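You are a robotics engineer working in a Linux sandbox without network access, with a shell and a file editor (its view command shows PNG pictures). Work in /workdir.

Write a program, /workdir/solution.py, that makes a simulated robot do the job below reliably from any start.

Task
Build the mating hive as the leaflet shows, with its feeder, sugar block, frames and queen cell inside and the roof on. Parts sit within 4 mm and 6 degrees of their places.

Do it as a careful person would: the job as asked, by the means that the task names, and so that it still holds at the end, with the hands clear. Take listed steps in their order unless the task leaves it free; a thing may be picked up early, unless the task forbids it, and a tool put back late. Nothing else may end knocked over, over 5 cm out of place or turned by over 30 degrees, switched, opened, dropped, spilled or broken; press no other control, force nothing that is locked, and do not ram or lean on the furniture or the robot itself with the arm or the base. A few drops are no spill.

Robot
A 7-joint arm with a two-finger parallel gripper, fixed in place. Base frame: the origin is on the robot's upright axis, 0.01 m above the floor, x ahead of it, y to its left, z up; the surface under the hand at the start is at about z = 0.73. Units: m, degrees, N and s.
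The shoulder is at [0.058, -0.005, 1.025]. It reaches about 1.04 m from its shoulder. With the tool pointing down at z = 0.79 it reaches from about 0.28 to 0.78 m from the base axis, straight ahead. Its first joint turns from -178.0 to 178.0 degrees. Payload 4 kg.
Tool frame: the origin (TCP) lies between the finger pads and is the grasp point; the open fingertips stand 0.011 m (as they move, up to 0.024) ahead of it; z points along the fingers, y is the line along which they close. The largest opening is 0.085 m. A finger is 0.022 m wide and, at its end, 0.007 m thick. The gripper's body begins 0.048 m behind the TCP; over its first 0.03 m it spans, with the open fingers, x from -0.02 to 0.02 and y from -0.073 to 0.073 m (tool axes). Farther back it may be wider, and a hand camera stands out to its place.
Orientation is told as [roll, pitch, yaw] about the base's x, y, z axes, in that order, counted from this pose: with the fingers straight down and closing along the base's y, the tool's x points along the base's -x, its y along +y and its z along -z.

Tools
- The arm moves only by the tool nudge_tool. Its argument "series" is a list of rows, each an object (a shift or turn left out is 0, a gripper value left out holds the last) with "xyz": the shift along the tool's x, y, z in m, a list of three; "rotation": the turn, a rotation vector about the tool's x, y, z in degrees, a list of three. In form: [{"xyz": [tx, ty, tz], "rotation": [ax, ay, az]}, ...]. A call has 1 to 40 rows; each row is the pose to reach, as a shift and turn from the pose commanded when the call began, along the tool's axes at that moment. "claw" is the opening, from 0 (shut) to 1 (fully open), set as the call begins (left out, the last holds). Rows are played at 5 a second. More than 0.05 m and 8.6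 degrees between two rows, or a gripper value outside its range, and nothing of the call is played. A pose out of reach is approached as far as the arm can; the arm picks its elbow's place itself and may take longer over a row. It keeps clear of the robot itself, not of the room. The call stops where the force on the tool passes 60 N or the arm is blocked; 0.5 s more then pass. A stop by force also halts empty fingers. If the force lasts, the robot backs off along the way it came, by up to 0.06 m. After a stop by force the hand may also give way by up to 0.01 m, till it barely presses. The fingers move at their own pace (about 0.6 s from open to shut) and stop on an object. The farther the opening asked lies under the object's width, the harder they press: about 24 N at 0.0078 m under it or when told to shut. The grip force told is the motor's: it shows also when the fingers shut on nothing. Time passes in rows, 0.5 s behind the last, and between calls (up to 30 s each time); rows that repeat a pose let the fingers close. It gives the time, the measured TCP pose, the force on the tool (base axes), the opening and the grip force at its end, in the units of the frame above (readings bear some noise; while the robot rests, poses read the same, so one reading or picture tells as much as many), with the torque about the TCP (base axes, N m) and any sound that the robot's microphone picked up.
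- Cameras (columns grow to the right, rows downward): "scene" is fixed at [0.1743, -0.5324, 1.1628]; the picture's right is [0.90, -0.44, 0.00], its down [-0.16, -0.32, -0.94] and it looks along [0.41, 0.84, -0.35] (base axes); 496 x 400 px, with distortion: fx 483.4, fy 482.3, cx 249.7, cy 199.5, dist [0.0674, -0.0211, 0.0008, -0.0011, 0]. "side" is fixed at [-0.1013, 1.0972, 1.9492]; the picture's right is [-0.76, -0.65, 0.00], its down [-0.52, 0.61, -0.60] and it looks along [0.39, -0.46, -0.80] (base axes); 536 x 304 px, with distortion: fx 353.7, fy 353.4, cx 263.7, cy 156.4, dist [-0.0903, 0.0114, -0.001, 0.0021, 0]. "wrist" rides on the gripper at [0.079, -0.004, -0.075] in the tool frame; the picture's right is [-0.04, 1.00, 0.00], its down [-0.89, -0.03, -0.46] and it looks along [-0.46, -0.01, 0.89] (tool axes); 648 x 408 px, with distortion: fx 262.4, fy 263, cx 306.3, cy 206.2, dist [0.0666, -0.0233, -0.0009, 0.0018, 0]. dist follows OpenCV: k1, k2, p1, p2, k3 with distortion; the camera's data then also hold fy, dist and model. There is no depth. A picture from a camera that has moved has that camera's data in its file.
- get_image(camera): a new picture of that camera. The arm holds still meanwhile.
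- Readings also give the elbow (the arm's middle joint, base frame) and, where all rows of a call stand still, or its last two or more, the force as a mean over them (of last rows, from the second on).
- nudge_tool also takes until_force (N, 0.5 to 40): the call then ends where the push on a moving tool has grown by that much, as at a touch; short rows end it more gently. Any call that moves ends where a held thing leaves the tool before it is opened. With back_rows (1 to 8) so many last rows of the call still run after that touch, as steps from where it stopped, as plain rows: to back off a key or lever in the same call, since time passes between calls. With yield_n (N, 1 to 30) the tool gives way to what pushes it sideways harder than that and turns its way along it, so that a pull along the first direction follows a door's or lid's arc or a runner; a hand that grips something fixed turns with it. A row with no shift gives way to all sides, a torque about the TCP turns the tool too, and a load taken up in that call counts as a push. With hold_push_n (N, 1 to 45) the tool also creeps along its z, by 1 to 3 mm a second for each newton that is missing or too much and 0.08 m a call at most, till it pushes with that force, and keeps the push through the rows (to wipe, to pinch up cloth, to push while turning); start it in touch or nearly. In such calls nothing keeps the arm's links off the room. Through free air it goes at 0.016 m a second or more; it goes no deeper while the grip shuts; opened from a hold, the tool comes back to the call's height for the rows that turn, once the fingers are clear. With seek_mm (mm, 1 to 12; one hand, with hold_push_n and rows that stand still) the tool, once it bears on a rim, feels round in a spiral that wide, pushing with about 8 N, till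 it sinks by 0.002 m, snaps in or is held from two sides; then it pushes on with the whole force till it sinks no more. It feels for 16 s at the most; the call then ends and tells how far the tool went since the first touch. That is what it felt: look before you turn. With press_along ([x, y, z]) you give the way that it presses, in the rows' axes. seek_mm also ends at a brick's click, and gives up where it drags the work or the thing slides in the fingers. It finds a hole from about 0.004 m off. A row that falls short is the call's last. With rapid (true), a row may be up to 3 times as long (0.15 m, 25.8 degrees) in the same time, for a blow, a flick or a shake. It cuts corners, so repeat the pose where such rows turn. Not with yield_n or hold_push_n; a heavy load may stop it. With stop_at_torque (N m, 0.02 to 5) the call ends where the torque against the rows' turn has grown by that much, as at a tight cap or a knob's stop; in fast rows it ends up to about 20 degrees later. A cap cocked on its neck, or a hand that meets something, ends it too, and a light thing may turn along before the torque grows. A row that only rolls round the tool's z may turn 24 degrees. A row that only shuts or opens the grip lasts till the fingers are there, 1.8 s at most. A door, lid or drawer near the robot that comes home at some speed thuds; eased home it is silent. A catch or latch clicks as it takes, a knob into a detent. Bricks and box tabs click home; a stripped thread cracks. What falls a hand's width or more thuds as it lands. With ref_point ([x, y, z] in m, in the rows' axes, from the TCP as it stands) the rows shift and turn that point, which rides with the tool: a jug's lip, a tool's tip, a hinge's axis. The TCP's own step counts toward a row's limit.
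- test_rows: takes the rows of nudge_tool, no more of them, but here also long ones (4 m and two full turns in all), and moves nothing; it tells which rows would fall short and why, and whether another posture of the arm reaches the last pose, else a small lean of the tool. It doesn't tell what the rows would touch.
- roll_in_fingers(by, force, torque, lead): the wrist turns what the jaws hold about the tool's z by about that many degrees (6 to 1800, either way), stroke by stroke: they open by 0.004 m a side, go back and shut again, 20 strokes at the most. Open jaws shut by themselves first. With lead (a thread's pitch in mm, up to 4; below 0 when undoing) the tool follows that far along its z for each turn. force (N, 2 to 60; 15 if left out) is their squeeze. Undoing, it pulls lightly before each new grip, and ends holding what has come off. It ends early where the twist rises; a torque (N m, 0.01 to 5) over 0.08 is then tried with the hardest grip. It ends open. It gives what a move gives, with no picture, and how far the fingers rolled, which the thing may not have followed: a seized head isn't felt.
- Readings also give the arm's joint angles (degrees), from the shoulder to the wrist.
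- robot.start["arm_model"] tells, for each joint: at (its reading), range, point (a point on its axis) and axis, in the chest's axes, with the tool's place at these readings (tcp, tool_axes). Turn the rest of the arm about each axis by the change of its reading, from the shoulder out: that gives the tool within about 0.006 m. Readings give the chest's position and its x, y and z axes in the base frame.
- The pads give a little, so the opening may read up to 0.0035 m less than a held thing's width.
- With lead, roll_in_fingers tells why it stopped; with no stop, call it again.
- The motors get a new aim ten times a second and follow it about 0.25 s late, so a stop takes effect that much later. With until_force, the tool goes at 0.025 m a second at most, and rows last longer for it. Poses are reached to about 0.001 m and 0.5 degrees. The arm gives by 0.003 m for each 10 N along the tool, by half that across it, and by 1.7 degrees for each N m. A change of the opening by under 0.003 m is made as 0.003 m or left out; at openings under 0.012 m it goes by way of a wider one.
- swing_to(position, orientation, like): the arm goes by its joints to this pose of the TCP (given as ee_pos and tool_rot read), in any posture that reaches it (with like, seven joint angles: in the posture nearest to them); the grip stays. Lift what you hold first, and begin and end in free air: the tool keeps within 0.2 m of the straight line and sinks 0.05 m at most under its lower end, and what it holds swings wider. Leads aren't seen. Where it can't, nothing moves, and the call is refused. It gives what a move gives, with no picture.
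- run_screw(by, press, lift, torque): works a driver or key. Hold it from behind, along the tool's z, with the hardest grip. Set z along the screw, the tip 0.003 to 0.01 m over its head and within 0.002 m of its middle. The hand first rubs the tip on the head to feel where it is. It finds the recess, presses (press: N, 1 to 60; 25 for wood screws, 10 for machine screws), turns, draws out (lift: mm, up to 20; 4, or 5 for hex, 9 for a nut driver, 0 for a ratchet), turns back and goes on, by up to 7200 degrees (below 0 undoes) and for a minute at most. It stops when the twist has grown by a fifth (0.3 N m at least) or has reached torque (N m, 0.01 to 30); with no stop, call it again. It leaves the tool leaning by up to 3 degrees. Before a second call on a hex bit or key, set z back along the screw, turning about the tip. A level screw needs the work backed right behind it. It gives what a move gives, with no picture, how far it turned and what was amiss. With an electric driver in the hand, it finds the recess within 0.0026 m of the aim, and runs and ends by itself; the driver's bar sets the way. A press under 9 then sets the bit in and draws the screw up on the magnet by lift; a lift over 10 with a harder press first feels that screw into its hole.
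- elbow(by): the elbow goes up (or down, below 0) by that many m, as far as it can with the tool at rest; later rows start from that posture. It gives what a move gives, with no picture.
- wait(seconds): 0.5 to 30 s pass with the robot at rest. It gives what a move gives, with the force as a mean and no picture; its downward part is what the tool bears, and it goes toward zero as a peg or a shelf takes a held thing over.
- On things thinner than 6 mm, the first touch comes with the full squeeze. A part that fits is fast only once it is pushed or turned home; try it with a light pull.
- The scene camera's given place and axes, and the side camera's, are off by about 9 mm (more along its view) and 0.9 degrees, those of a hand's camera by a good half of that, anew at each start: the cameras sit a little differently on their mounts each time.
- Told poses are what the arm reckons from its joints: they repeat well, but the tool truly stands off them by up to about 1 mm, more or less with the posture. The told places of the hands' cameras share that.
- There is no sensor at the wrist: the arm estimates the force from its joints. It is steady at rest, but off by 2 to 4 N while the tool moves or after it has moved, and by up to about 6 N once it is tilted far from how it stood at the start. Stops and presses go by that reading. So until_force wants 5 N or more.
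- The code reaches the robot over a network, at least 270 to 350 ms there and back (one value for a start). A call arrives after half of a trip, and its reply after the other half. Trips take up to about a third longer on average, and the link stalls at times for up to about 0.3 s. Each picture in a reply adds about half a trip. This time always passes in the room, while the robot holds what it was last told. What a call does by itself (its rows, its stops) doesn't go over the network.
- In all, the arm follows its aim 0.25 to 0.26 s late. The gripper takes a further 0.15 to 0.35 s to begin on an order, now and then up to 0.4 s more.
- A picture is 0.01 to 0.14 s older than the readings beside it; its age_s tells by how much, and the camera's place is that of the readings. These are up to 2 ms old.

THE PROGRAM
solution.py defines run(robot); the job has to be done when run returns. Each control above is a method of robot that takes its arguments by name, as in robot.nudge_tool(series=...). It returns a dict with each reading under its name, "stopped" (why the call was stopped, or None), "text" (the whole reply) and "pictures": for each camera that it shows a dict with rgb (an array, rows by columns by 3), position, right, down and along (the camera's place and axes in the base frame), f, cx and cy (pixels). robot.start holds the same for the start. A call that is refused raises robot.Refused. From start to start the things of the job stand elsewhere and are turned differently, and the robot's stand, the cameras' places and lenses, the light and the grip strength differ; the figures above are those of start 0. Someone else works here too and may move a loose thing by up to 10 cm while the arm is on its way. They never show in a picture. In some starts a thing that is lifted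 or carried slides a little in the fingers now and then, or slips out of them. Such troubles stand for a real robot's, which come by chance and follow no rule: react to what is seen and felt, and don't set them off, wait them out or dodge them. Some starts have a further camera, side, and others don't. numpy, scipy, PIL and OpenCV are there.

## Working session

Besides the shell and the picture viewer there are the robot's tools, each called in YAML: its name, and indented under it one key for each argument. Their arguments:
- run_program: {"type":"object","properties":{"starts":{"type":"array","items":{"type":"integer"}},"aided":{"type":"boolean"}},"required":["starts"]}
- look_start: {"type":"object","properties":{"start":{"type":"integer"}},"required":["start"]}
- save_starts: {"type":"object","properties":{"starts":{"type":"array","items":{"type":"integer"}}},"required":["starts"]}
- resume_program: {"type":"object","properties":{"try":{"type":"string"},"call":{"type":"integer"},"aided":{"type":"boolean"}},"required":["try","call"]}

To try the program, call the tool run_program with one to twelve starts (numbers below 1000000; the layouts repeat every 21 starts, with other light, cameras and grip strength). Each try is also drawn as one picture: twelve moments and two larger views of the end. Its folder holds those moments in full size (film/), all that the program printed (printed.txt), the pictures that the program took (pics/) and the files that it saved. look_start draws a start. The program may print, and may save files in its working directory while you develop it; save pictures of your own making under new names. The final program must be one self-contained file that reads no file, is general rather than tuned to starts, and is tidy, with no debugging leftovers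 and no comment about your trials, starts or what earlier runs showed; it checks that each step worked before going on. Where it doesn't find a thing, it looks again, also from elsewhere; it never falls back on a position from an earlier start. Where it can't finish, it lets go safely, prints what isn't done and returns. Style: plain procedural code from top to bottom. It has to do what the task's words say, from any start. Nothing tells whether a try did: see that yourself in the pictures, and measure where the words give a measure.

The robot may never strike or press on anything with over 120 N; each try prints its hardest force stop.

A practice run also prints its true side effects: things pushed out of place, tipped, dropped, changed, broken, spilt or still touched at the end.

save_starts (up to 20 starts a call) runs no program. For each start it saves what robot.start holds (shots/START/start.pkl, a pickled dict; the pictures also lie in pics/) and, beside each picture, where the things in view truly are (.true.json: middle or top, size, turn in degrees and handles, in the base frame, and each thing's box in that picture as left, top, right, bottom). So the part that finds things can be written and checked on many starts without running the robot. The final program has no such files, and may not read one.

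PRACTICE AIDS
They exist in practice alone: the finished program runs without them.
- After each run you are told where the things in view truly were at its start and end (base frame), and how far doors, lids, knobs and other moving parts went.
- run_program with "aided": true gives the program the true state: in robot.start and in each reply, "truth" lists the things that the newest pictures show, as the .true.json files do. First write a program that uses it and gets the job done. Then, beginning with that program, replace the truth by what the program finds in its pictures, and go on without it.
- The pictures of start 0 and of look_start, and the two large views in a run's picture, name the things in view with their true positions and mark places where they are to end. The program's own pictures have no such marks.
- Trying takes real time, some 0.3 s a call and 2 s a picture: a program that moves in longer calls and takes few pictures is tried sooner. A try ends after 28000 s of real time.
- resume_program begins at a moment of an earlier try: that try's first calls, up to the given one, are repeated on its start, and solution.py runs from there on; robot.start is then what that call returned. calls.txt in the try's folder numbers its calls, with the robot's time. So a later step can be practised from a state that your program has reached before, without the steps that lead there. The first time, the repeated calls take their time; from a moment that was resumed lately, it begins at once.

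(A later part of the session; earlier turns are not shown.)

```bash
cd /workdir && cat src/e_plan* src/g_find*
```

```text
# ---------------------------------------------------------------- the leaflet's steps and the grips (mm)

STEPS = [("feeder", 75.5, 0, 16), ("sugar block", 75.5, 0, 20),
         ("end wall", 104.85, 0, 16), ("entrance wall", -104.85, 0, 16),
         ("side wall", 0, 59.95, 16), ("side wall", 0, -59.95, 16),
         ("frame", -74.8, 0, 28.1), ("frame", -38.8, 0, 28.1), ("frame", -2.9, 0, 28.1),
         ("excluder", 28.0, 0, 28.1), ("cover", 0, 0, 116),
         ("bung", 71.8, 0, 116.4), ("queen cell", -57.2, 0, 94.5), ("roof", 0, 0, 108.4)]
GATES = {"feeder": 22.4, "sugar block": 74, "frame": 116, "excluder": 116}  # where a part meets the hive, if not at 122
GUIDES = {"sugar block": "feeder", "frame": "side wall", "excluder": "side wall", "bung": "cover", "queen cell": "cover"}


def grip_on(heading, width, low, top, x=0.0, y=0.0, play=7.0, ledge=100.0, tilt=60, cost=0.0):
    """A pinch along `heading` (degrees) on the stretch from `low` to `top`, over a ledge of that half width."""
    return dict(heading=heading * DEG, width=width * MM, low=low * MM, top=top * MM, place=np.array([x, y]) * MM,
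                play=play * MM, ledge=ledge * MM, tilt=tilt, cost=cost)


GRIPS = {
    "feeder": [grip_on(0, 47.2, 32, 58)]
              + [grip_on(90, 2.9, 42, 58, y=side * 41.15, tilt=30, cost=8) for side in (1, -1)],
    "sugar block": [grip_on(0, 37, 57, 72), grip_on(90, 72, 57, 72, play=6, cost=2),
                    grip_on(0, 37, 45, 72, cost=-1), grip_on(90, 72, 45, 72, play=6)],
    "end wall": [grip_on(0, 9.2, 79, 100)],
    "entrance wall": [grip_on(0, 9.2, 79, 100)],
    "side wall": [grip_on(90, 9.4, 68, 95), grip_on(0, 50.4, 91, 100, x=-3.9, play=3, ledge=4.7, tilt=40, cost=5)],
    "frame": [grip_on(0, 18.2, 73.6, 92)],
    "excluder": [grip_on(0, 12.4, 73.6, 92)],
    "cover": [grip_on(0, 50.2, 7.5, 22), grip_on(90, 16, 7.5, 22)],
    "bung": [grip_on(heading, 33.8, 7.5, 20) for heading in range(0, 180, 30)],
    "queen cell": [grip_on(heading, 21, 29, 42) for heading in range(0, 180, 30)],
    "roof": [grip_on(90, 20.2, 43, 65), grip_on(0, 79, 43, 65, play=3, cost=1)],
    "floor": [grip_on(heading, 27, 96, 120, x, y) for heading, x, y in grid([0, 90], [-102.4, 102.4], [-57.5, 57.5])],
}
TURNING_GRIPS = {  # pinches from any side, to set a toppled part upright: axis, width and middle
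    "feeder": [(0, 47.2, (0, 0, 29)), (2, 58, (0, 35, 29)), (2, 58, (0, -35, 29))],
    "sugar block": [(0, 37, (0, 0, 36)), (1, 72, (0, 0, 36)), (2, 72, (0, 0, 36))],
    "bung": [(1, 33.8, (0, 0, 13))],
    "queen cell": [(1, 21, (0, 0, 34))]}
RELEASE = 3 * MM
HOVER = 13 * MM


@functools.cache
def grasps(kind):
    """Tool poses in a part's axes, tilted about the line along which the fingers close."""
    found = []
    for grip, flip in itertools.product(GRIPS[kind], (0, np.pi)):
        for tilt in np.arange(-grip["tilt"], grip["tilt"] + 1, 5) * DEG:
            axes = spin([0, 0, grip["heading"] + flip + np.pi / 2]) @ spin([0, tilt, 0]) @ FINGERS_DOWN
            middle = np.r_[grip["place"], (grip["low"] + grip["top"]) / 2]
            tip = grip["low"] + min(0.011 * abs(np.sin(tilt)), grip["ledge"] * abs(np.tan(tilt)))
            ahead = (middle[2] - tip) / np.cos(tilt) - fingertip(grip["width"])
            cost = grip["cost"] + abs(tilt) / (12 * DEG) + (tilt / (30 * DEG)) ** 2 + 4 * max(-axes[2, 0], 0)
            found.append(dict(grip, tool=pose(middle + ahead * axes[:, 2], axes), cost=cost))
    for (axis, width, middle), flip in itertools.product(TURNING_GRIPS.get(kind, []), (1, -1)):
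        for tilt in np.arange(0, 360, 10) * DEG:
            across = flip * np.eye(3)[axis]
            fingers = spin(tilt * across) @ np.eye(3)[axis - 1]
            ahead = min(width / 8, 6) * MM - fingertip(width * MM)
            tool = pose(np.array(middle) * MM + ahead * fingers, np.c_[np.cross(across, fingers), across, fingers])
            found.append(dict(width=width * MM, play=6 * MM, tool=tool, cost=14))
    own = boxes(SHAPES[kind], np.eye(4))
    return [grasp for grasp in found if room_along([grasp["tool"]], carried(grasp["width"])[8:], own) > 3 * MM]


# ---------------------------------------------------------------- choosing grips and places

def place_on(base, seat, gate=0.0):
    """A place for a part: its pose in the axes of `base` (None: on the table), and how deep it sinks into it."""
    return dict(base=base, seat=seat, gate=gate)


def pose_of(place):
    return place["base"]["pose"] @ place["seat"] if place["base"] else place["seat"]


def hive_places(step, both_ways=False):
    """The places of a step's part in the hive, one for each way round that it may sit."""
    kind, *position = step
    count = 12 if kind in ROUND else 2 if both_ways else symmetries(kind, np.eye(4))
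    return [place_on(all_of("floor")[0], upright(np.array(position) * MM, 2 * np.pi * k / count),
                     (GATES.get(kind, 122) - position[2]) * MM) for k in range(count)]


def slot_places(kind):
    """The places of a part in the stand."""
    return [place_on(stand, upright(slot, yaw), 0.0215)
            for stand in all_of("stand") for slot in slots_for(kind) for yaw in (0, np.pi)]


def effort(tools, lift, limit=0.95):
    """What it costs the arm to take these tool poses and to lift them straight up."""
    worst = np.maximum(strain(tools), strain(tools + lift * np.outer([0, 0, 1, 0], [0, 0, 0, 1])))
    over_table = (tools[..., 2, 2] < -0.35) & (tools[..., 2, 0] > -0.8) & (np.abs(tools[..., 2, 1]) < 0.75)
    return np.where((worst < limit) & over_table, 3 * worst ** 2, np.inf)


def tightness(way, width, obstacles, least=MM):
    """What it costs that the hand passes close to other things on this way."""
    hand = carried(width)
    fingers, body = room_along(way, hand[:4], obstacles), room_along(way, hand[4:], obstacles)
    if fingers < least or body < least + 2 * MM:
        return np.inf
    return 2 * max(1 - fingers / (6 * MM), 0) + 4 * max(1 - body / (15 * MM), 0)


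def approach(T, width):
    """The way of the empty hand along its own axis to T, from above the things on the table."""
    return way_out(T, carried(width), -T[:3, 2])[::-1]


def pick_cost(thing, T, grasp):
    tool, opening = T @ grasp["tool"], grasp["width"] + 2 * grasp["play"]
    obstacles = boxes_of(all_but(thing))
    lift = way_out(tool, carried(grasp["width"], thing["kind"], inv(grasp["tool"])))
    return tightness(approach(tool, opening), opening, obstacles) + tightness(lift, grasp["width"], obstacles)


def place_cost(thing, T, grasp, obstacles, least=MM):
    lift = way_out(T @ grasp["tool"], carried(grasp["width"], thing["kind"], inv(grasp["tool"])))
    return tightness(lift, grasp["width"] + 2 * RELEASE, obstacles, least)


def efforts_at(kind, places):
    """The arm's effort for each place (rows) and each grasp (columns)."""
    tools = np.array([grasp["tool"] for grasp in grasps(kind)])
    return np.array([effort(pose_of(place) @ tools, place["gate"] + HOVER) for place in places])


def cheapest_route(costs, goals, regrips):
    """The cheapest chain of (stop, grasp) from stop 0 to one of the goals; empty if there is none."""
    remaining, route, stop = np.full(len(costs), np.inf), [], 0
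    remaining[goals] = 0
    for _ in range(regrips):
        remaining = np.minimum(remaining, (costs + (costs + remaining[:, None]).min(0)).min(1) + 12)
    onward = costs + remaining[:, None]
    while stop not in goals:
        totals = costs[stop] + onward.min(0)
        if totals.min() == np.inf:
            return []
        grasp = np.argmin(totals)
        route += [(stop, grasp), (stop := np.argmin(onward[:, grasp]), grasp)]
    return route


def best_move(thing, origin, places, spots=(), sliding=False):
    """The first move on the cheapest way of a thing from `origin` to one of the places; None if there is none.

    On the way it may be put down at some of the spots, for a new grip."""
    options, stops, goals = grasps(thing["kind"]), [origin, *places, *spots], range(1, 1 + len(places))
    costs = np.array([g["cost"] for g in options]) / 2 + efforts_at(thing["kind"], stops)
    costs += [[stop.get("crowding", 0)] for stop in stops]
    positions = np.array([pose_of(stop)[:3, 3] for stop in stops])
    staying = boxes_of([t for t in all_but(thing) if not (sliding and ("seat" in t or t["kind"] == "floor"))])
    best, checked = None, set()
    for attempt in range(800):
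        route = cheapest_route(costs, goals, 3 if spots else 0)
        if checked.issuperset(route) or best and attempt > 60:
            break
        for stop, grasp in set(route) - checked:
            checked.add((stop, grasp))
            pair = thing, pose_of(stops[stop]), options[grasp]
            costs[stop, grasp] += place_cost(*pair, staying) if stop in goals else pick_cost(*pair)
            if stop > goals[-1] and costs[stop, grasp] == np.inf:
                costs[goals.stop:][size(positions[goals.stop:] - positions[stop]) < 0.05] += 0.1
        cost = sum(costs[pair] for pair in route) + 6 * (len(route) - 2)
        if cost < (best["cost"] if best else np.inf):
            best = dict(thing=thing, grasp=options[route[0][1]], origin=origin, place=stops[route[1][0]],
                        cost=cost, parking=len(route) > 2)
    return best


def origin_of(thing):
    """The place where a thing is now."""
    for base, gate in [(t, 0.0215) for t in all_of("stand")] + [(t, 0.006) for t in all_of("plug block")] + [
            (t, 0.106) for t in all_of("floor")]:
        seat, bottom = inv(base["pose"]) @ thing["pose"], SHAPES[base["kind"]][0]
        if (np.abs(seat[:2, 3] - bottom["middle"][:2]) < bottom["half"][:2]).all() and seat[2, 3] > 4 * MM:
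            return place_on(base, seat, gate)
    return place_on(None, thing["pose"], 0.01)


def on_table(points):
    """Whether each set of points lies where the table is known to be."""
    return (points[..., :2] @ NOW["table edges"][:, :2].T + NOW["table edges"][:, 2] < 0).all((-1, -2))


def parking_places(thing):
    """Free places where a part could be put down for a new grip."""
    kind, places = thing["kind"], []
    if kind in SLOTS:
        places = slot_places(kind) + [p for step in STEPS if step[0] == kind == "side wall"
                                      for p in hive_places(step, True)]
        others = boxes_of([t for t in all_but(thing) if t["kind"] in SLOTS])[1:]
        return [p for p in places if clearance(boxes(SHAPES[kind], pose_of(p)), others) > 2 * MM]
    toppled, others = thing["pose"][2, 2] < 0.9, boxes_of(all_but(thing))[1:]
    spots = grid(*[np.arange(-1, 1, 0.045 if toppled else 0.03)] * 2, [NOW["table"]])
    for rest in rests(kind) if toppled else rests(kind)[:1]:
        rest = shifted(rest, -extent(kind, rest).mean(0) * [1, 1, 0])
        yaws = np.arange(0, 360 if toppled else 360 / symmetries(kind, rest), 30) * DEG
        for spot, yaw in itertools.product(spots[on_table(spots[:, None])], yaws):
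            T = upright(spot, yaw) @ rest
            room = clearance(boxes(SHAPES[kind], T), others, 0.08)
            if room > 0.018 and on_table(spot + 0.6 * (extent(kind, T) - spot)):
                places.append(dict(place_on(None, T, 0.01), crowding=2 - room / 0.04))
    return places


def move_for(step, parking=False):
    """The cheapest first move of a part of this step toward its place; None if there is none."""
    moves = [best_move(thing, origin_of(thing), hive_places(step), parking_places(thing) if parking else [])
             for thing in all_of(step[0]) if "seat" not in thing]
    return min(filter(None, moves), key=lambda move: move["cost"], default=None)


def best_slide(floor, way):
    """The cheapest grip by which the hive can be slid along this way; None if there is none."""
    moves = []
    for part in [floor] + [t for t in THINGS if "seat" in t and (t["kind"] == "cover" or "wall" in t["kind"])]:
        places = [place_on(None, T @ part.get("seat", np.eye(4))) for T in way]
        move = best_move(part, places[0], places[-1:], sliding=True)
        if move and strain(np.array([pose_of(p) for p in places]) @ move["grasp"]["tool"]).max() < 0.95:
            moves.append(dict(move, way=way))
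    return min(moves, key=lambda move: move["cost"], default=None)


def best_shift(steps):
    """The shortest slide of the hive that brings these steps within reach; None if there is none."""
    floor = all_of("floor")[0]
    start, rows = floor["pose"], boxes([block(-149.5, 125, -80, 80, 1, 150)], np.eye(4))
    obstacles = boxes_of([t for t in all_but(floor) if "seat" not in t])[1:]
    shifts = grid(*[np.arange(-8, 9) * 0.015] * 2, [0], [0], [0], np.arange(-10, 11) * 9 * DEG)
    try:
        for shift in shifts[np.argsort(size(shifts * [1, 1, 0, 0, 0, 0.1]))][1:]:
            way = [nudged(start, shift * share) for share in np.linspace(0, 1, 9)]
            relocate(floor, way[-1])
            least = min(0.012, room_along(way[:1], rows, obstacles) - MM)
            if (on_table(put(way[-1], 0.7 * corners(rows))) and room_along(way[::-2], rows, obstacles) > least
                    and all(efforts_at(step[0], hive_places(step)).min() < 1.5 for step in steps)
                    and move_for(steps[0])):
                relocate(floor, start)
                if move := best_slide(floor, way):
                    return move
    finally:
        relocate(floor, start)
    return None


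def next_move(steps):
    """The next move toward the first of these steps: straight, by a new grip, or with the hive drawn nearer."""
    move = move_for(steps[0])
    if move and move["cost"] < 16:
        return move
    return move_for(steps[0], parking=True) or move or best_shift(steps)


def steps_in_order():
    """The leaflet's steps, of the two side walls the farther one first."""
    steps = list(STEPS)
    steps[4:6] = sorted(steps[4:6], key=lambda step: -size(pose_of(hive_places(step)[0])[:3, 3] - SHOULDER))
    return steps


# ---------------------------------------------------------------- finding the things

NOMINAL_TABLE = 0.73
WANTED = ["roof", "cover", "leaflet", "stand", "side wall", "side wall", "entrance wall", "end wall",
          "feeder", "sugar block", "plug block", "bung", "queen cell"]
STANDS_AT = dict.fromkeys(SLOTS, 0.008) | {"bung": 0.028, "leaflet": 0.0027}  # heights of the holders
LEDGES = (0.012, 0.04, 0.075, 0.115)  # heights of things that a part may fall onto


def viewpoint(target, distance, roll, lean, sway=0, lift=12):
    """The tool pose that has the target `lift` degrees above the middle of the camera's picture."""
    axes = from_polar(polar(pose(target))[0], 0, 0, sway * DEG, -lean * DEG, roll * DEG)[:3, :3]
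    camera = pose(axes=axes) @ NOW["mount"]
    return pose(target - distance * camera[:3, :3] @ [0, -np.sin(lift * DEG), np.cos(lift * DEG)] - camera[:3, 3], axes)


def work_spot(radius=0.6, turn=0.0):
    """A point of the table, told from the middle of the work area."""
    return from_polar(NOW["bearing"] + turn * DEG, radius, NOW["table"])[:3, 3]


def survey(robot, radius=0.68, distance=0.42, lean=24):
    """Pictures of the whole work area, from well above it."""
    views = []
    for turn in range(-52, 53, 26):
        travel(robot, eased(viewpoint(work_spot(radius, turn), distance, 0, lean, lift=8)))
        views.append(look(robot))
    return views


def look_around(robot, target, distance, count):
    """Pictures of a point from several sides, from about this far."""
    rows, obstacles, views = load(), boxes_of(all_but(NOW["held"])), []
    angles = grid(np.arange(-count, count + 1) * 26, np.arange(-18, 46, 9), np.arange(-24, 25, 12))
    for far in distance + np.arange(6) * 0.04:
        tools = np.array([viewpoint(target, far, *a) for a in angles])
        usable = [k for k in np.flatnonzero((strain(tools) < 0.7) & (size(angles[:, 1:]) < 46))
                  if depth_under(tools[k], rows) < -0.02 and room_along([tools[k]], rows, obstacles) > 0.019]
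        if len(usable) > 10 * count:
            break
    if not usable:
        raise Trouble("the camera can't get a view")
    angles, chosen = angles[usable] * [0.3, 1, 1], [0]
    while len(chosen) < count:
        chosen.append(np.argmax(size(angles[:, None] - angles[chosen]).min(1)))
    for k in sorted(chosen, reverse=bool(polar(NOW["aim"])[5] > 0)):
        travel(robot, tools[usable[k]])
        views.append(look(robot))
    return views


def has_room(thing, T):
    """Whether a thing could be at T without running into the others."""
    rows = boxes(SHAPES[thing["kind"]], T)
    return all(clearance(rows, boxes(SHAPES[t["kind"]], t["pose"])) > (-0.002 if t["kind"] == thing["kind"] else -0.012)
               for t in all_but(*model_of(thing)[1], NOW["held"]) if "lost" not in t)


def sweep(views, thing, poses, within, doubt):
    """Search the views for a thing that lies like one of these poses, with any yaw and within a square around it."""
    groups, count = ([views], 24) if thing["kind"] == "leaflet" else ([[view] for view in views], 3)
    found = [(score, T, group) for group in groups for rest in poses
             for score, T in search(group, model_of(thing)[0], rest, within, count) if has_room(thing, T)]
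    found, guesses = sorted(found, key=lambda f: -f[0])[:5 + count + 2 * len(poses)], []
    for result in sorted((measure(group, thing, T, 0.01, doubt) for _, T, group in found), key=merit, reverse=True):
        if merit(result) > 0.2 and not any(near(T, result["pose"], 0.006, 20) for T in guesses):
            guesses += both_ways(thing, result["pose"])
    results = [measure(views, thing, T, 0.01, doubt) for T in guesses[:3 + len(poses)]]
    return [result for result in results if has_room(thing, result["pose"])]


def recognise(views, thing, middle, within):
    """The best fit of a thing around a point of the table, however it lies; None if the views don't show it."""
    kind = thing["kind"]
    lying = [shifted(rest, middle) for rest in rests(kind)]
    places = slot_places(kind) + [p for step in STEPS if step[0] == kind for p in hive_places(step)[:1]]
    twins = [t["pose"] for t in all_but(thing) if t["kind"] == kind]
    results = [measure(views, thing, T, 0.006, RESTING) for T in [pose_of(p) for p in places] + [thing.get("pose")]
               if T is not None and not any(near(T, twin, 0.018) for twin in twins)]
    stages = [([raised(lying[0], STANDS_AT.get(kind, 0))], RESTING), (lying[kind not in STANDS_AT:], RESTING),
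              ([raised(T, z) for T in lying for z in LEDGES] * ("lost" in thing and kind in TOPPLED), FREE)]
    for poses, doubt in stages:
        results = sorted(results + sweep(views, thing, poses, within, doubt), key=merit, reverse=True)
        if results and merit(results[0]) > 0.62:
            break
    if "lost" in thing and places:
        results += [dict(measure_freely(views, thing, r["pose"]), leaning=True) for r in results[:4]]
    trace("guesses", thing, results)
    return max(filter(convincing, results), key=lambda r: merit(r) - 0.08 * ("leaning" in r), default=None)


def as_fallen(kind, T, start):
    """Of the poses that look like T, the one that a part falling from the pose `start` most likely took."""
    if kind in ROUND and abs(T[2, 2]) < 0.9:
        return T @ upright((0, 0, 0), np.arctan2(T[2, 1], T[2, 0]))
    if kind != "sugar block":
        return T
    middle = pose(extent(kind).mean(0))
    away = UP + 0.3 * unit(gap(start, T @ middle)[:3] * [1, 1, 0])
    return max((T @ middle @ pose(axes=spin([k * np.pi / 2, 0, 0])) @ inv(middle) for k in range(4)),
               key=lambda P: P[:3, 2] @ away)


def seek(robot, thing):
    """Find a thing that isn't where it was: first around that place, then all over the table."""
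    thing["lost"] = True
    middle = np.r_[thing["pose"][:2, 3], NOW["table"]]
    result = recognise(look_around(robot, middle + 0.04 * UP, 0.32, 3), thing, middle, 0.22)
    if not result:
        result = recognise(survey(robot), thing, work_spot(), 0.7)
    if not result:
        raise Trouble(f"the {thing['kind']} isn't to be seen")
    trace("sought", thing, result)
    relocate(thing, as_fallen(thing["kind"], result["pose"], thing["pose"]))
    del thing["lost"]


def review(robot, T):
    """Check by the last picture that the loose things around T haven't been moved."""
    for thing in all_but(NOW["held"], *all_of("leaflet")):
        before = thing["pose"]
        if "seat" not in thing and "lost" not in thing and near(before, T, 0.3):
            result = measure([NOW["view"]], thing, before, 0.005, RESTING)
            if result["expected"] > 25 and result["support"] < 0.35:
                trace("neighbour", thing, result)
                seek(robot, thing)
                if not near(before, thing["pose"], 0.012):
                    return False
    return True


def missing():
    return [kind for k, kind in enumerate(WANTED) if WANTED[:k + 1].count(kind) > len(all_of(kind))]


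def discover(views, kind):
    """Add a thing of this kind to those known, if the views show one; the stand is known by the parts in it."""
    bearing, radius = polar(all_of("floor")[0]["pose"])[:2]
    behind_hive = from_polar(bearing, radius + 0.27, NOW["table"])[:3, 3], 0.3
    area = behind_hive if kind == "leaflet" else (work_spot(), 0.7)
    result = recognise(views, dict(kind="full stand" if kind == "stand" else kind), *area)
    if result:
        THINGS.append(dict(kind=kind, pose=result["pose"]))
    if result and kind == "stand":
        THINGS.extend(dict(kind=part, pose=result["pose"] @ pose(slot))
                      for part in ("frame", "excluder") for slot in slots_for(part))


def calibrate(views, floor):
    """Find how the camera sits on the hand, and the table's height, from views of the hive's floor."""
    T = floor["pose"]
    for depths in (np.arange(-3, 4) * 0.008, [0]):
        results = [max((measure([view], floor, shifted(T, depth * eye_of(view)[:3, 2]), 0.012, ROUGH)
                        for depth in depths), key=merit) for view in views]
        good = [k for k, result in enumerate(results) if merit(result) > 0.45 and result["expected"] > 100]
        if len(good) < 4:
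            return False
        NOW["eye fix"], T, discord = hand_eye([views[k] for k in good], [results[k] for k in good], T)
    trace("calibrated", results, discord, T)
    floor["pose"], NOW["table"] = T, T[2, 3]
    return discord < 2.5


def find_floor(robot, views):
    """Find the hive's floor in these views and set the camera right by it; gives the further views taken."""
    floor, levels = dict(kind="floor"), [pose(work_spot() + z * UP) for z in (-0.008, 0.012)]
    results = [result for view in views for result in sweep([view], floor, levels, 0.6, ROUGH)]
    if not results:
        return []
    trace("floor", max(results, key=lambda r: merit(r) * min(r["expected"], 250)))
    floor["pose"] = max(results, key=lambda r: merit(r) * min(r["expected"], 250))["pose"]
    closer = look_around(robot, floor["pose"][:3, 3] + 0.06 * UP, 0.27, 5)
    if calibrate(views + closer, floor):
        THINGS.append(floor)
    else:
        NOW["eye fix"] = np.eye(4)
    return closer


def find_everything(robot):
    """Look the table over, from farther and nearer, until all things of the job are known."""
    scene = robot.start["pictures"]["scene"]
    middle = scene["position"] + np.array(scene["along"]) * (0.8 - scene["position"][2]) / scene["along"][2]
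    NOW["bearing"], views = polar(pose(middle))[0], []
    update_hive()
    move(robot, [raised(NOW["aim"], 0.08)])
    unwind(robot, from_polar(NOW["bearing"] - 52 * DEG, 0.5, 1.1))
    set_opening(robot, FULL_OPENING)
    for radius, distance, lean in ((0.68, 0.42, 24), (0.5, 0.36, 10), (0.75, 0.42, 36)):
        views += survey(robot, radius, distance, lean)
        if not THINGS:
            views += find_floor(robot, views)
        for kind in missing() if THINGS else []:
            discover(views, kind)
        if not missing():
            break
    trace("known")
    if lacking := set(missing()) - {"leaflet", "plug block"}:
        raise Trouble("not to be seen: " + ", ".join(sorted(lacking)))
    footprints = np.concatenate([extent(t["kind"], t["pose"]) for t in THINGS if t["kind"] != "leaflet"])
    NOW["table edges"] = ConvexHull(footprints[:, :2]).equations
```

```bash
cd /workdir && ls runs | tail -12; cat sm.sh; cat lg.py; cat vt.py; cat tl.py; grep -n "examine roof\|PLACED roof\|examine floor" runs/014_*52/trace.txt | tail -12
```

```text
013_start43
013_start45
013_start46
014_start44
014_start47
014_start48
014_start49
014_start50
014_start51
014_start52
014_start53
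014_start54
#!/bin/sh
# short account of the steps that needed more than one go
for d in "$@"; do echo "$d:"; awk '/PLAN/{k=substr($4,3,3); s=s " <" k ($0~/PARK/?"P":"") ($0~/SLIDE/?"S":"") ">"; n++} /lowered/{s=s " " $5 ($6=="STOP"?"!":""); n++} /SLID /{s=s " s"} /PRINT/{s=s " T"; n++} /SOUGHT/{s=s " SK"} /neighbour/{s=s " NB"; n++} /PLACED/{if(n>3) print "  " $1, s; s=""; n=0} END{if(n>1) print "  END", s}' $d/trace.txt | cut -c1-260; done
import pickle,sys,numpy as np
np.set_printoptions(precision=1,suppress=True,floatmode='fixed',linewidth=200)
L=pickle.load(open(sys.argv[1]+'/log.pkl','rb')); a,b=int(sys.argv[2]),int(sys.argv[3]); p=0
for i,(n,kw,r,x) in enumerate(L):
    if n=='get_image': p+=1
    if a<=p<b:
        if n=='get_image': print(i,'pic',p); continue
        print(i,n[:5],len(kw.get('series',[])),{k:np.round(v,2).tolist() for k,v in kw.items() if k!='series'},np.array(r['ee_pos'])*1e3,np.array(r['tool_rot']),'F',np.array(r['wrist_force']),'w %.1f'%(r['gripper_width']*1e3),'g',r['grasp_force'],np.array(r['joint angles']).round().astype(int) if len(sys.argv)>4 else '',(r['stopped'] or '')[:40])
import os; os.environ['OMP_NUM_THREADS']='1'; os.environ['OPENBLAS_NUM_THREADS']='1'
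import glob, pickle, sys, time, tl
for _f in sorted(glob.glob('/workdir/src/*.py')): exec(compile(open(_f).read(),_f,'exec'))
np.set_printoptions(precision=2,suppress=True,linewidth=170)
KIND={'hive floor':'floor','notched hive wall':'side wall','entrance wall':'entrance wall','end wall':'end wall','comb frame':'frame','queen excluder':'excluder','hive feeder':'feeder','sugar block':'sugar block','inner cover':'cover','queen cell':'queen cell','feed hole bung':'bung','hive roof':'roof','plug block':'plug block','hive parts stand':'stand','leaflet':'leaflet'}
def loadrun(d,build=True):
    L=pickle.load(open(d+'/log.pkl','rb')); files=sorted(glob.glob(d+'/pics/*_wrist.png')); st=L[0][2]; V=[]
    tool=pose(st['ee_pos'],Rotation.from_euler('xyz',st['tool_rot'],degrees=True).as_matrix()@FINGERS_DOWN)
    NOW['mount']=inv(tool)@camera_pose(st['pictures']['wrist']); NOW['eye fix']=np.eye(4)
    G=[l for l in L if l[0]=='get_image' and 'wrist' in l[2]['pictures']]; files=files[len(files)-len(G):]
    for f,(n,kw,r,x) in zip(files,G):
        shot=dict(r['pictures']['wrist'],file=f,tag=x['tag'],truth=r.get('truth'),width=x['width']); V.append(getview(shot) if build else shot)
    return L,V
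def getview(shot):
    shot=dict(shot,rgb=cv2.imread(shot['file'])[:,:,::-1].copy()); v=make_view(shot,shot['width']); v.update(shot=shot,tag=shot['tag'],truth=shot['truth']); return v
def truethings(lists):
    T={}
    for l in lists:
        for t in l or []:
            if t['name'] in KIND:
                k=KIND[t['name']]; P=upright(np.r_[t['centre'][:2],t['foot_top_z'][0]],t['yaw']*DEG)
                if k=='floor': P=P@pose([0.016,0,0])
                T[k,round(t['centre'][0],2),round(t['centre'][1],2)]=dict(kind=k,pose=P,t=t)
    return list(T.values())
def undist(v):
    s=v['shot']; return cv2.undistort(s['rgb'],v['lens'],np.array(s['dist'],float))[:,:,::-1]
def draw(v,things,z=2,edges=False):
    I=cv2.resize(np.clip(undist(v)*1.15,0,255).astype(np.uint8),None,fx=z,fy=z,interpolation=cv2.INTER_CUBIC)
    if edges:
        for p in v['pixels']: I[int((p[1]+.5)*z),int((p[0]+.5)*z)]=(0,255,255)
    for t in things:
        s=sight(v,t['kind'],t['pose'],[o for o in things if o is not t]); m=misses(s,s['pixels'])
        for p,e in zip(s['pixels'],m): cv2.circle(I,tuple(((p+0.5)*z*8-4).astype(int)),5,(0,255,0) if abs(e)<1 else (255,0,255),-1,cv2.LINE_AA,3)
    return I
K6=np.array([1e3,1e3,1e3,57.3,57.3,57.3])
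def pics(d):
    L=pickle.load(open(d+'/log.pkl','rb')); files=sorted(glob.glob(d+'/pics/*_wrist.png'),key=lambda f:int(f.split('/')[-1].split('_')[0])); st=L[0][2]
    tool=pose(st['ee_pos'],Rotation.from_euler('xyz',st['tool_rot'],degrees=True).as_matrix()@FINGERS_DOWN)
    mount=inv(tool)@camera_pose(st['pictures']['wrist'])
    G=[l for l in L if l[0]=='get_image' and 'wrist' in l[2]['pictures']]; files=files[len(files)-len(G):]
    return [None]+[dict(r['pictures']['wrist'],file=f,tag=x['tag'],truth=r.get('truth'),width=x['width'],x=x,mount=mount,start=st) for f,(n,kw,r,x) in zip(files,G)]
def restore(shot):
    x=shot['x']; THINGS[:]=[dict(t) for t in x['things']]; NOW.update({'mount':shot['mount'],'eye fix':x['fix'],'table':x['table'],'tool':x['tool'],'aim':x['tool'],'width':x['width'],'held':([t for t in THINGS if t['held']]+[None])[0]})
    update_hive(); NOW['view']=getview(shot); return NOW['view']
import cv2, numpy as np, pickle, json, glob, os, sys
def sheet(files, cols, out, scale=1.0, labels=None):
    ims=[cv2.imread(f) if isinstance(f,str) else f for f in files]
    ims=[cv2.resize(i,None,fx=scale,fy=scale,interpolation=cv2.INTER_CUBIC) for i in ims]
    h=max(i.shape[0] for i in ims); w=max(i.shape[1] for i in ims)
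    rows=(len(ims)+cols-1)//cols
    S=np.zeros((rows*h,cols*w,3),np.uint8)
    for k,i in enumerate(ims):
        r,c=divmod(k,cols); S[r*h:r*h+i.shape[0],c*w:c*w+i.shape[1]]=i
        cv2.putText(S,str(labels[k] if labels else k),(c*w+4,r*h+18),0,0.6,(0,0,255),2)
    cv2.imwrite(out,S)
def cam_R(p):
    R=np.array([p['right'],p['down'],p['along']],float)
    U,_,V=np.linalg.svd(R); return U@V
def proj(p,X):
    X=np.atleast_2d(X); c=(X-np.array(p['position']))@cam_R(p).T
    x=c[:,0]/c[:,2]; y=c[:,1]/c[:,2]; k1,k2,p1,p2,k3=p['dist']; r=x*x+y*y
    g=1+k1*r+k2*r*r+k3*r**3
    return np.c_[p['f']*(x*g+2*p1*x*y+p2*(r+2*x*x))+p['cx'], p['fy']*(y*g+p1*(r+2*y*y)+2*p2*x*y)+p['cy']]
def ray(p,uv):
    K=np.array([[p['f'],0,p['cx']],[0,p['fy'],p['cy']],[0,0,1]])
    n=cv2.undistortPointsIter(np.array(uv,float).reshape(-1,1,2),K,np.array(p['dist'],float),None,None,(3,50,1e-9)).reshape(-1,2)
    return np.c_[n,np.ones(len(n))]@cam_R(p)
def onz(p,uv,z):
    d=ray(p,uv); o=np.array(p['position']); return o+d*((z-o[2])/d[:,2])[:,None]
def load(f):
    p=json.load(open(f.replace('.png','.json'))); p['rgb']=cv2.imread(f)[:,:,::-1].copy(); return p
def start(i): return pickle.load(open(f'shots/{i}/start.pkl','rb'))
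def truth(i):
    T={}
    for c in ('scene','wrist','side'):
        f=f'shots/{i}/pics/000_{c}.true.json'
        if os.path.exists(f):
            for t in json.load(open(f))['things']: T[(t['name'],tuple(t['centre']))]=t
    return list(T.values())
292: 399  941.4   examine floor 0.82/677/0.66 [ 0.2 -0.0  0.3 -0.1 -0.0  0.2] pic 135
314: 430 1013.5   examine floor 0.95/36/1.00 [-4.3  5.5  0.0 -0.0  0.0  0.1] pic 145
315: 430 1013.5   examine roof 0.73/384/1.00 [-4.4  4.8 -0.5  0.4 -0.1  0.4] 0.44/379/0.93 [ -1.5  -0.4  -6.5 -13.2  -3.2  -0.1] pic 145
332: 456 1063.7   examine floor 0.93/24/1.00 [-2.6  6.6  0.0 -0.0  0.0  0.3] pic 154
333: 456 1063.7   examine roof 0.93/383/1.00 [-3.0  5.7 -0.2 -0.1 -0.3  0.1] 0.53/383/0.94 [-5.2  3.0  6.9  1.1  2.9  1.3] pic 154
353: 485 1123.7   examine floor 0.88/28/0.08 [ 0.1  6.6  0.0  0.0  0.0 -0.3] pic 164
354: 485 1123.7   examine roof 0.90/354/1.00 [ 0.4 -6.2  0.8  0.3  0.2  0.2] 0.49/343/0.99 [  4.6   0.3 -10.8  10.3  -0.7  -0.3] pic 164
371: 512 1181.2   examine floor 0.94/24/1.00 [ 2.2  7.1  0.1  0.0  0.0 -0.1] pic 173
372: 512 1181.2   examine roof 0.91/355/1.00 [-1.7 -6.4  1.1  0.6  0.1  0.0] 0.95/355/1.00 [-1.8 -6.7  1.5  0.6 -0.3 -0.3] pic 173
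389: 539 1238.7   examine floor 0.93/30/1.00 [ 0.0  6.9  0.1 -0.0  0.0 -0.1] pic 182
390: 539 1238.7   examine roof 0.46/356/0.91 [ 1.1 -1.8  1.0  0.3 -0.2  0.2] 0.45/347/1.00 [  1.1  -0.1 -10.1  10.0  -0.6  -0.3] pic 182
391: 539 1238.7 PLACED roof [ 1.5 -6.4 -0.2] tilt 0 z 0.108
```

```bash
cd /workdir && sed -n 294,395p runs/014_start52/trace.txt | cut -c1-190; ls runs/014_start52
```

```text
 399  941.4 PLACED queen cell [ 0.4 -0.5 -0.8] tilt 0 z 0.094
 399  941.4 PLAN ('roof', 0, 0, 108.4) cost 6.4 width 79.0 tilt 40  q [-43.5  27.9 -16.1 107.4 -57.2  34.9 122.4]
 403  950.8   confirm roof 0.98/165/0.99 [ 0.1  0.7  0.1  0.0 -0.0  0.0] pic 136
 406  958.4   track roof 1.00/214/1.00 [-0.4  0.0  0.3  0.0 -0.0  0.0] pic 137
 408  965.6  closed 80.0 of 79.0 F [-1.8 -1.8 -1.6]
 409  965.6   gripped roof 0.97/214/1.00 [-0.3  0.0 -0.1  0.1 -0.0 -0.0] pic 138
 412  975.3   grip 209 0.16 0.43 0.57 SLID 2 [-3.2  0.1  4.3 -0.3 -1.6 -0.0] pic 139
 412  975.3   confirm floor 0.87/272/0.75 [ 0.3  0.0  0.4 -0.0 -0.0  0.0] pic 139
 415  981.5   grip 202 0.60 0.60 0.82 SLID 2 [-0.3 -0.1  0.5  0.1  1.9 -0.0] pic 140
 415  981.5   track floor 0.00/0/1.00 [ 0.0  0.0  0.0  0.0 -0.0  0.0] pic 140
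 415  981.5  aim [-0.0 -2.0  0.7  2.0  0.1  0.1] arm [-0.2  0.9 -0.7 -0.1  0.1 -0.1] F [-0.6 -1.2 -3.2]
 417  983.3   grip 201 0.83 0.83 0.83  pic 141
 417  983.3   track floor 0.00/0/1.00 [ 0.0  0.0  0.0  0.0 -0.0  0.0] pic 141
 417  983.3  aim [-0.0 -0.0  0.0  0.0 -0.0  0.0] arm [-0.6 -0.1 -0.0 -0.2 -0.1 -0.1] F [-1.4 -1.7 -2.9]
 419  991.1   grip 201 0.82 0.82 0.82  pic 142
 419  991.1   track floor 0.00/0/1.00 [ 0.0  0.0  0.0  0.0 -0.0  0.0] pic 142
 419  991.1  lowered, left 7.9 free [ 0.9  0.5  7.3  0.2 -0.1  0.1] arm [ 0.4  0.2 -0.4  0.2 -0.1  0.0] F [-2.1 -1.8 -2.7]
 421  994.2   grip 201 0.81 0.82 0.82  pic 143
 421  994.2   track floor 0.00/0/1.00 [ 0.0  0.0  0.0  0.0 -0.0  0.0] pic 143
 421  994.2  lowered, left -0.5 free [ 0.6 -0.2 -0.7 -0.1 -0.0 -0.1] arm [ 0.2 -0.1  1.3 -0.1 -0.1 -0.1] F [-2.9 -2.5 -0.1]
 430 1013.5   examine floor 0.95/36/1.00 [-4.3  5.5  0.0 -0.0  0.0  0.1] pic 145
 430 1013.5   examine roof 0.73/384/1.00 [-4.4  4.8 -0.5  0.4 -0.1  0.4] 0.44/379/0.93 [ -1.5  -0.4  -6.5 -13.2  -3.2  -0.1] pic 145
 430 1013.5 PLAN ('roof', 0, 0, 108.4) cost 1.5 width 79.0 tilt 5  q [  0.3  50.2   7.3  33.0   6.2  98.3 -57.4]
 433 1019.2   confirm roof 0.93/248/1.00 [ 0.2  1.1  0.5 -0.3  0.2 -0.6] pic 146
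 436 1022.2   track roof 0.95/248/1.00 [-0.1 -0.1  0.1 -0.1  0.0 -0.0] pic 147
 438 1028.4  closed 80.0 of 79.0 F [-2.4 -0.9  0.6]
 439 1028.4   gripped roof 0.82/218/1.00 [ 0.0  0.4 -0.4 -0.1 -0.2 -0.0] pic 148
 442 1033.9   grip 198 0.80 0.80 0.80  pic 149
 442 1033.9   confirm floor 0.82/149/0.99 [ 4.0 -5.7  0.2  0.0 -0.0 -0.3] pic 149
 445 1038.6   grip 197 0.90 0.90 0.90  pic 150
 445 1038.6   track floor 0.00/0/1.00 [ 0.0  0.0  0.0  0.0 -0.0  0.0] pic 150
 445 1038.6  aim [0.0 0.0 0.0 0.0 0.0 0.0] arm [ 0.3 -0.0 -0.2  0.1 -0.1  0.2] F [-1.6 -0.5 -2.9]
 447 1046.4   grip 198 0.91 0.91 0.91  pic 151
 447 1046.4   track floor 0.00/0/1.00 [ 0.0  0.0  0.0  0.0 -0.0  0.0] pic 151
 447 1046.4  lowered, left 7.6 free [-0.2 -0.3  7.3  0.1 -0.1  0.1] arm [-0.1 -0.4 -0.5  0.1 -0.1  0.0] F [-2.6 -0.6 -2.8]
 449 1049.5   grip 198 0.86 0.86 0.86  pic 152
 449 1049.5   track floor 0.00/0/1.00 [ 0.0  0.0  0.0  0.0 -0.0  0.0] pic 152
 449 1049.5  lowered, left -0.1 free [-0.0 -0.2 -0.5 -0.0 -0.1 -0.0] arm [ 0.0 -0.2  1.5  0.0 -0.2 -0.0] F [-1.8 -1.5 -0.8]
 456 1063.7   examine floor 0.93/24/1.00 [-2.6  6.6  0.0 -0.0  0.0  0.3] pic 154
 456 1063.7   examine roof 0.93/383/1.00 [-3.0  5.7 -0.2 -0.1 -0.3  0.1] 0.53/383/0.94 [-5.2  3.0  6.9  1.1  2.9  1.3] pic 154
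 456 1063.7 PLAN ('roof', 0, 0, 108.4) cost 1.4 width 20.2 tilt 0  q [-58.1  26.7 -29.4 105.2 -43.8  33.4 109.2]
 459 1069.5   confirm roof 0.99/179/1.00 [ 0.2  0.3  0.2  0.2  0.2 -0.3] pic 155
 463 1073.9   track roof 0.98/161/1.00 [0.4 0.2 0.0 0.0 0.1 0.0] pic 156
 465 1080.4  closed 19.9 of 20.2 F [-1.9 -0.5 -1.2]
 466 1080.4   gripped roof 0.96/142/1.00 [ 0.3 -0.1 -0.1 -0.1 -0.0 -0.0] pic 157
 469 1090.8   grip 171 0.75 0.75 0.75  pic 158
 469 1090.8   confirm floor 0.79/218/0.98 [ 2.2 -6.5 -1.4 -0.2  0.1  0.3] pic 158
 472 1096.3   grip 168 0.14 0.77 0.78 SLID 1 [ 0.1 -0.2  4.1  0.1  0.1 -0.2] pic 159
 472 1096.3   track floor 0.00/0/1.00 [0.0 0.0 0.0 0.0 0.0 0.0] pic 159
 472 1096.3  aim [-0.0  0.1  3.7  0.0  0.1 -0.1] arm [-0.6 -0.2 -0.1  0.1  0.0 -0.0] F [-1.6 -0.9 -4.0]
 474 1098.1   grip 169 0.77 0.77 0.77  pic 160
 474 1098.1   track floor 0.00/0/1.00 [0.0 0.0 0.0 0.0 0.0 0.0] pic 160
 474 1098.1  aim [ 0.1  0.0  0.0  0.0 -0.0 -0.0] arm [ 0.0 -0.1  0.7  0.1 -0.1  0.0] F [-2.2 -0.8 -4.4]
 476 1105.9   grip 169 0.80 0.80 0.80  pic 161
 476 1105.9   track floor 0.00/0/1.00 [0.0 0.0 0.0 0.0 0.0 0.0] pic 161
 476 1105.9  lowered, left 7.8 free [ 0.5 -0.9  7.0 -0.3 -0.2 -0.1] arm [ 0.2 -0.7 -0.8 -0.3 -0.2  0.0] F [-2.7 -1.1 -3.1]
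 478 1108.9   grip 169 0.81 0.81 0.81  pic 162
 478 1108.9   track floor 0.00/0/1.00 [0.0 0.0 0.0 0.0 0.0 0.0] pic 162
 478 1108.9  lowered, left 1.5 free [ 0.0 -0.0  1.0  0.3 -0.1 -0.3] arm [-0.1 -0.3  3.0  0.2 -0.1 -0.3] F [-4.4 -0.9  2.4]
 485 1123.7   examine floor 0.88/28/0.08 [ 0.1  6.6  0.0  0.0  0.0 -0.3] pic 164
 485 1123.7   examine roof 0.90/354/1.00 [ 0.4 -6.2  0.8  0.3  0.2  0.2] 0.49/343/0.99 [  4.6   0.3 -10.8  10.3  -0.7  -0.3] pic 164
 485 1123.7 PLAN ('roof', 0, 0, 108.4) cost 1.4 width 20.2 tilt 0  q [-42.8  24.0  -8.0 106.0 -56.9  40.3 119.4]
 489 1133.7   confirm roof 0.94/179/1.00 [-0.2 -0.6  0.2  0.1 -0.3 -0.1] pic 165
 492 1137.3   track roof 0.98/160/1.00 [ 0.2  0.2  0.1 -0.1 -0.0 -0.1] pic 166
 494 1143.7  closed 19.9 of 20.2 F [-2.9 -1.4  0.7]
 495 1143.7   gripped roof 0.93/143/0.99 [ 0.1 -0.5 -0.3 -0.0 -0.0  0.0] pic 167
 498 1150.0   grip 169 0.87 0.87 0.87  pic 168
 498 1150.0   confirm floor 0.79/209/0.98 [-0.5 -6.8 -0.3 -0.1  0.1  0.2] pic 168
 501 1155.6   grip 169 0.89 0.89 0.89  pic 169
 501 1155.6   track floor 0.00/0/1.00 [0.0 0.0 0.0 0.0 0.0 0.0] pic 169
 501 1155.6  aim [-0.1  0.0 -0.1  0.1  0.0 -0.1] arm [ 0.1  0.4 -0.7 -0.2 -0.1 -0.0] F [-1.5 -0.6 -2.8]
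 503 1163.5   grip 169 0.95 0.95 0.95  pic 170
 503 1163.5   track floor 0.00/0/1.00 [0.0 0.0 0.0 0.0 0.0 0.0] pic 170
 503 1163.5  lowered, left 7.7 free [-0.1 -0.6  7.2 -0.2  0.1 -0.1] arm [ 0.1 -0.1 -0.6 -0.3  0.1 -0.1] F [-1.4 -1.0 -3.5]
 505 1166.5   grip 169 0.94 0.94 0.94  pic 171
 505 1166.5   track floor 0.00/0/1.00 [0.0 0.0 0.0 0.0 0.0 0.0] pic 171
 505 1166.5  lowered, left 1.9 free [ 0.6  0.1  1.1  0.5 -0.1 -0.3] arm [ 0.6 -0.2  3.0  0.4 -0.0 -0.2] F [-3.1  0.0  2.5]
 512 1181.2   examine floor 0.94/24/1.00 [ 2.2  7.1  0.1  0.0  0.0 -0.1] pic 173
 512 1181.2   examine roof 0.91/355/1.00 [-1.7 -6.4  1.1  0.6  0.1  0.0] 0.95/355/1.00 [-1.8 -6.7  1.5  0.6 -0.3 -0.3] pic 173
 512 1181.2 PLAN ('roof', 0, 0, 108.4) cost 1.4 width 20.2 tilt 0  q [-55.3  26.2 -25.5 105.2 -46.5  34.6 111.2]
 516 1190.6   confirm roof 0.94/179/1.00 [-0.2 -0.8  0.1 -0.0 -0.3 -0.0] pic 174
 519 1194.2   track roof 0.99/161/1.00 [ 0.4  0.4  0.4 -0.1 -0.0 -0.1] pic 175
 521 1201.5  closed 19.9 of 20.2 F [-2.4 -0.7  0.1]
 522 1201.5   gripped roof 0.95/143/0.96 [ 0.1 -0.3  0.3  0.0 -0.0 -0.0] pic 176
 525 1208.4   grip 167 0.85 0.85 0.85  pic 177
 525 1208.4   confirm floor 0.79/233/0.98 [-1.9 -7.2  0.4 -0.1  0.0  0.1] pic 177
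 528 1213.8   grip 167 0.90 0.90 0.90  pic 178
 528 1213.8   track floor 0.00/0/1.00 [0.0 0.0 0.0 0.0 0.0 0.0] pic 178
 528 1213.8  aim [-0.1  0.0 -0.1  0.1  0.1 -0.1] arm [-1.0 -0.1 -0.8  0.1 -0.2 -0.0] F [-2.1 -1.0 -3.6]
 530 1221.7   grip 167 0.95 0.95 0.95  pic 179
 530 1221.7   track floor 0.00/0/1.00 [0.0 0.0 0.0 0.0 0.0 0.0] pic 179
 530 1221.7  lowered, left 7.5 free [ 0.5 -0.4  7.4  0.0  0.0  0.1] arm [-0.0 -0.5 -0.4 -0.0  0.0  0.2] F [-2.0 -0.8 -3.1]
 532 1225.1   grip 167 0.94 0.94 0.94  pic 180
 532 1225.1   track floor 0.00/0/1.00 [0.0 0.0 0.0 0.0 0.0 0.0] pic 180
 532 1225.1  lowered, left 1.5 STOP [ 1.0 -0.1  0.7  0.4 -0.1 -0.1] arm [ 0.2 -0.6  0.0  0.3 -0.1 -0.0] F [-2.4 -1.1 -0.9]
 539 1238.7   examine floor 0.93/30/1.00 [ 0.0  6.9  0.1 -0.0  0.0 -0.1] pic 182
 539 1238.7   examine roof 0.46/356/0.91 [ 1.1 -1.8  1.0  0.3 -0.2  0.2] 0.45/347/1.00 [  1.1  -0.1 -10.1  10.0  -0.6  -0.3] pic 182
 539 1238.7 PLACED roof [ 1.5 -6.4 -0.2] tilt 0 z 0.108
 539 1238.7 PRINT The hive is built.
calls.txt
film
film.png
log.pkl
pics
printed.txt
solution.py
trace.txt
```

```bash
cd /workdir && ./sm.sh runs/014_start47; awk '/PLAN \(.entrance/{p=1} /PLACED entrance/{p=0} p' runs/014_start47/trace.txt | cut -c1-170 | head -50
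```

```text
runs/014_start47:
  97  <sugP> 0.5 0.5! <sug> 41.7 s -0.0!
  229  <ent> s 95.2! 95.0! 94.9! 94.7! 95.2 92.2! T s 9.1 -0.1 <ent> s 89.0 1.0
  310  <sid> s 99.0! s 94.9! s 99.1! 88.5 1.0
  519  <covP> T SK <covP> T SK <covP> 2.0 -0.1 <cov> T SK <cov> 1.5 -0.0
  635  <roo> 6.7 0.3 <roo> s 10.9 0.6
 124  314.6 PLAN ('entrance wall', -104.85, 0, 16) cost 1.5 width 9.2 tilt 15  q [-4.0 51.8 -8.0 46.6 -6.9 74.5 60.7]
 127  320.4   confirm entrance wall 0.98/62/1.00 [ 0.0  0.4  0.3 -0.0 -0.0 -0.1] pic 44
 130  324.9   track entrance wall 0.99/67/1.00 [-0.0 -0.3 -0.1  0.0 -0.0 -0.1] pic 45
 132  330.5  closed 8.8 of 9.2 F [1.5 1.2 0.9]
 133  330.5   gripped entrance wall 0.94/46/1.00 [-0.7  0.0 -0.1  0.0  0.1 -0.0] pic 46
 136  339.6   grip 56 0.70 0.71 0.70  pic 47
 136  339.6   confirm floor 0.81/517/0.85 [-0.4  0.0  0.2 -0.1  0.0  0.0] pic 47
 139  343.3   grip 56 0.59 0.71 0.79 SLID 2 [-4.4 -0.0  1.3  0.0 -2.0 -0.0] pic 48
 139  343.3   track floor 0.84/481/0.86 [-0.4 -0.1  0.4 -0.0  0.0 -0.0] pic 48
 139  343.3  aim [ 0.3 -0.2  3.1  2.0 -0.0 -0.3] arm [ 0.3 -0.4 -0.4  0.0  0.1  0.0] F [-1.1  1.3  1.8]
 141  345.1   grip 55 0.76 0.76 0.76  pic 49
 141  345.1   track floor 0.83/469/0.86 [-0.2  0.2 -0.3 -0.0  0.1 -0.0] pic 49
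 141  345.1  aim [-0.0 -0.3 -0.1  0.0 -0.1 -0.0] arm [-0.4 -0.8 -0.3 -0.1 -0.2 -0.3] F [0.8 1.0 0.5]
 143  352.8   grip 54 0.78 0.78 0.78  pic 50
 143  352.8   track floor 0.81/514/0.85 [ 0.3 -0.3 -0.2 -0.1 -0.0  0.0] pic 50
 143  352.8  lowered, left 95.2 STOP [ 1.9  1.8 94.3  1.0 -0.2  0.1] arm [ 0.1  1.3  0.8  0.8 -0.1  0.0] F [1.0 1.2 3.1]
 147  358.3   grip 55 0.67 0.67 0.71  pic 51
 147  358.3   confirm floor 0.81/505/0.85 [-0.1  0.1  0.4  0.0 -0.0  0.0] pic 51
 150  362.2   grip 55 0.75 0.75 0.75  pic 52
 150  362.2   track floor 0.81/462/0.86 [-0.2  0.1  0.2 -0.0  0.0 -0.0] pic 52
 150  362.2  aim [ 0.2 -0.2  0.2  0.0 -0.0 -0.2] arm [-0.3  0.3 -0.7  0.0  0.1 -0.1] F [2.0 0.6 0.3]
 152  369.9   grip 55 0.74 0.78 0.77  pic 53
 152  369.9   track floor 0.82/511/0.85 [-0.0 -0.1 -0.4 -0.0  0.0 -0.0] pic 53
 152  369.9  lowered, left 95.0 STOP [ 0.9  1.2 94.3  0.9 -0.0 -0.1] arm [-0.2  1.5  1.0  0.6 -0.0 -0.1] F [0.9 0.3 0.8]
 156  375.4   grip 55 0.64 0.71 0.73  pic 54
 156  375.4   confirm floor 0.80/506/0.86 [ 0.2  0.1  0.0  0.0 -0.0 -0.0] pic 54
 159  380.7   grip 55 0.80 0.80 0.80  pic 55
 159  380.7   track floor 0.81/466/0.87 [-0.3  0.1  0.2  0.0  0.0 -0.0] pic 55
 159  380.7  aim [ 0.3 -0.5  0.7 -0.0 -0.0 -0.2] arm [ 0.1 -0.4 -0.6 -0.0  0.2  0.2] F [-0.2  0.9  0.7]
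 161  388.1   grip 54 0.75 0.73 0.78  pic 56
 161  388.1   track floor 0.82/515/0.85 [ 0.4 -0.3 -0.3 -0.1 -0.0 -0.0] pic 56
 161  388.1  lowered, left 94.9 STOP [ 2.1  0.6 94.2  0.8 -0.0  0.1] arm [-0.3  1.0  0.7  0.5  0.0 -0.0] F [-0.3  0.7  2.1]
 166  395.0   grip 55 0.66 0.69 0.72  pic 57
 166  395.0   confirm floor 0.81/505/0.86 [ 0.2  0.3  0.1  0.1 -0.0  0.1] pic 57
 169  399.5   grip 55 0.77 0.77 0.77  pic 58
 169  399.5   track floor 0.83/463/0.86 [-0.4 -0.3  0.2 -0.0  0.0 -0.0] pic 58
 169  399.5  aim [ 0.4 -0.2  0.6  0.0 -0.0 -0.3] arm [-0.5  0.4 -0.3 -0.0  0.2 -0.2] F [-0.9  1.2  0.5]
 171  407.2   grip 55 0.74 0.74 0.82  pic 59
 171  407.2   track floor 0.83/512/0.85 [ 0.1  0.0 -0.2 -0.0  0.0  0.0] pic 59
 171  407.2  lowered, left 94.7 STOP [-0.6  1.1 94.1  0.7  0.1  0.1] arm [-0.2  1.8  1.2  0.5  0.1  0.1] F [ 1.8 -0.1  2.3]
 175  413.0   grip 55 0.68 0.70 0.73  pic 60
 175  413.0   confirm floor 0.80/507/0.85 [ 0.2  0.2 -0.1  0.1 -0.1  0.0] pic 60
 178  416.7   grip 55 0.74 0.74 0.74  pic 61
 178  416.7   track floor 0.82/462/0.85 [-0.3 -0.2  0.4 -0.0  0.0 -0.1] pic 61
 178  416.7  aim [ 0.3 -0.1  0.6  0.0 -0.0 -0.2] arm [-0.0  0.3 -0.1  0.1  0.2  0.1] F [-0.4  0.9  0.3]
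 180  424.3   grip 55 0.75 0.75 0.75  pic 62
 180  424.3   track floor 0.83/511/0.87 [ 0.0  0.1 -0.4 -0.0  0.0  0.0] pic 62
 180  424.3  lowered, left 95.2 free [ 0.9  3.0 94.7  0.5 -0.2 -0.1] arm [ 0.1  0.3  6.2  0.5 -0.2 -0.2] F [-1.9  0.8  5.4]
 184  430.7   grip 55 0.67 0.67 0.67  pic 63
 184  430.7   confirm floor 0.79/506/0.85 [ 0.3 -0.1 -0.1  0.0 -0.0  0.1] pic 63
```

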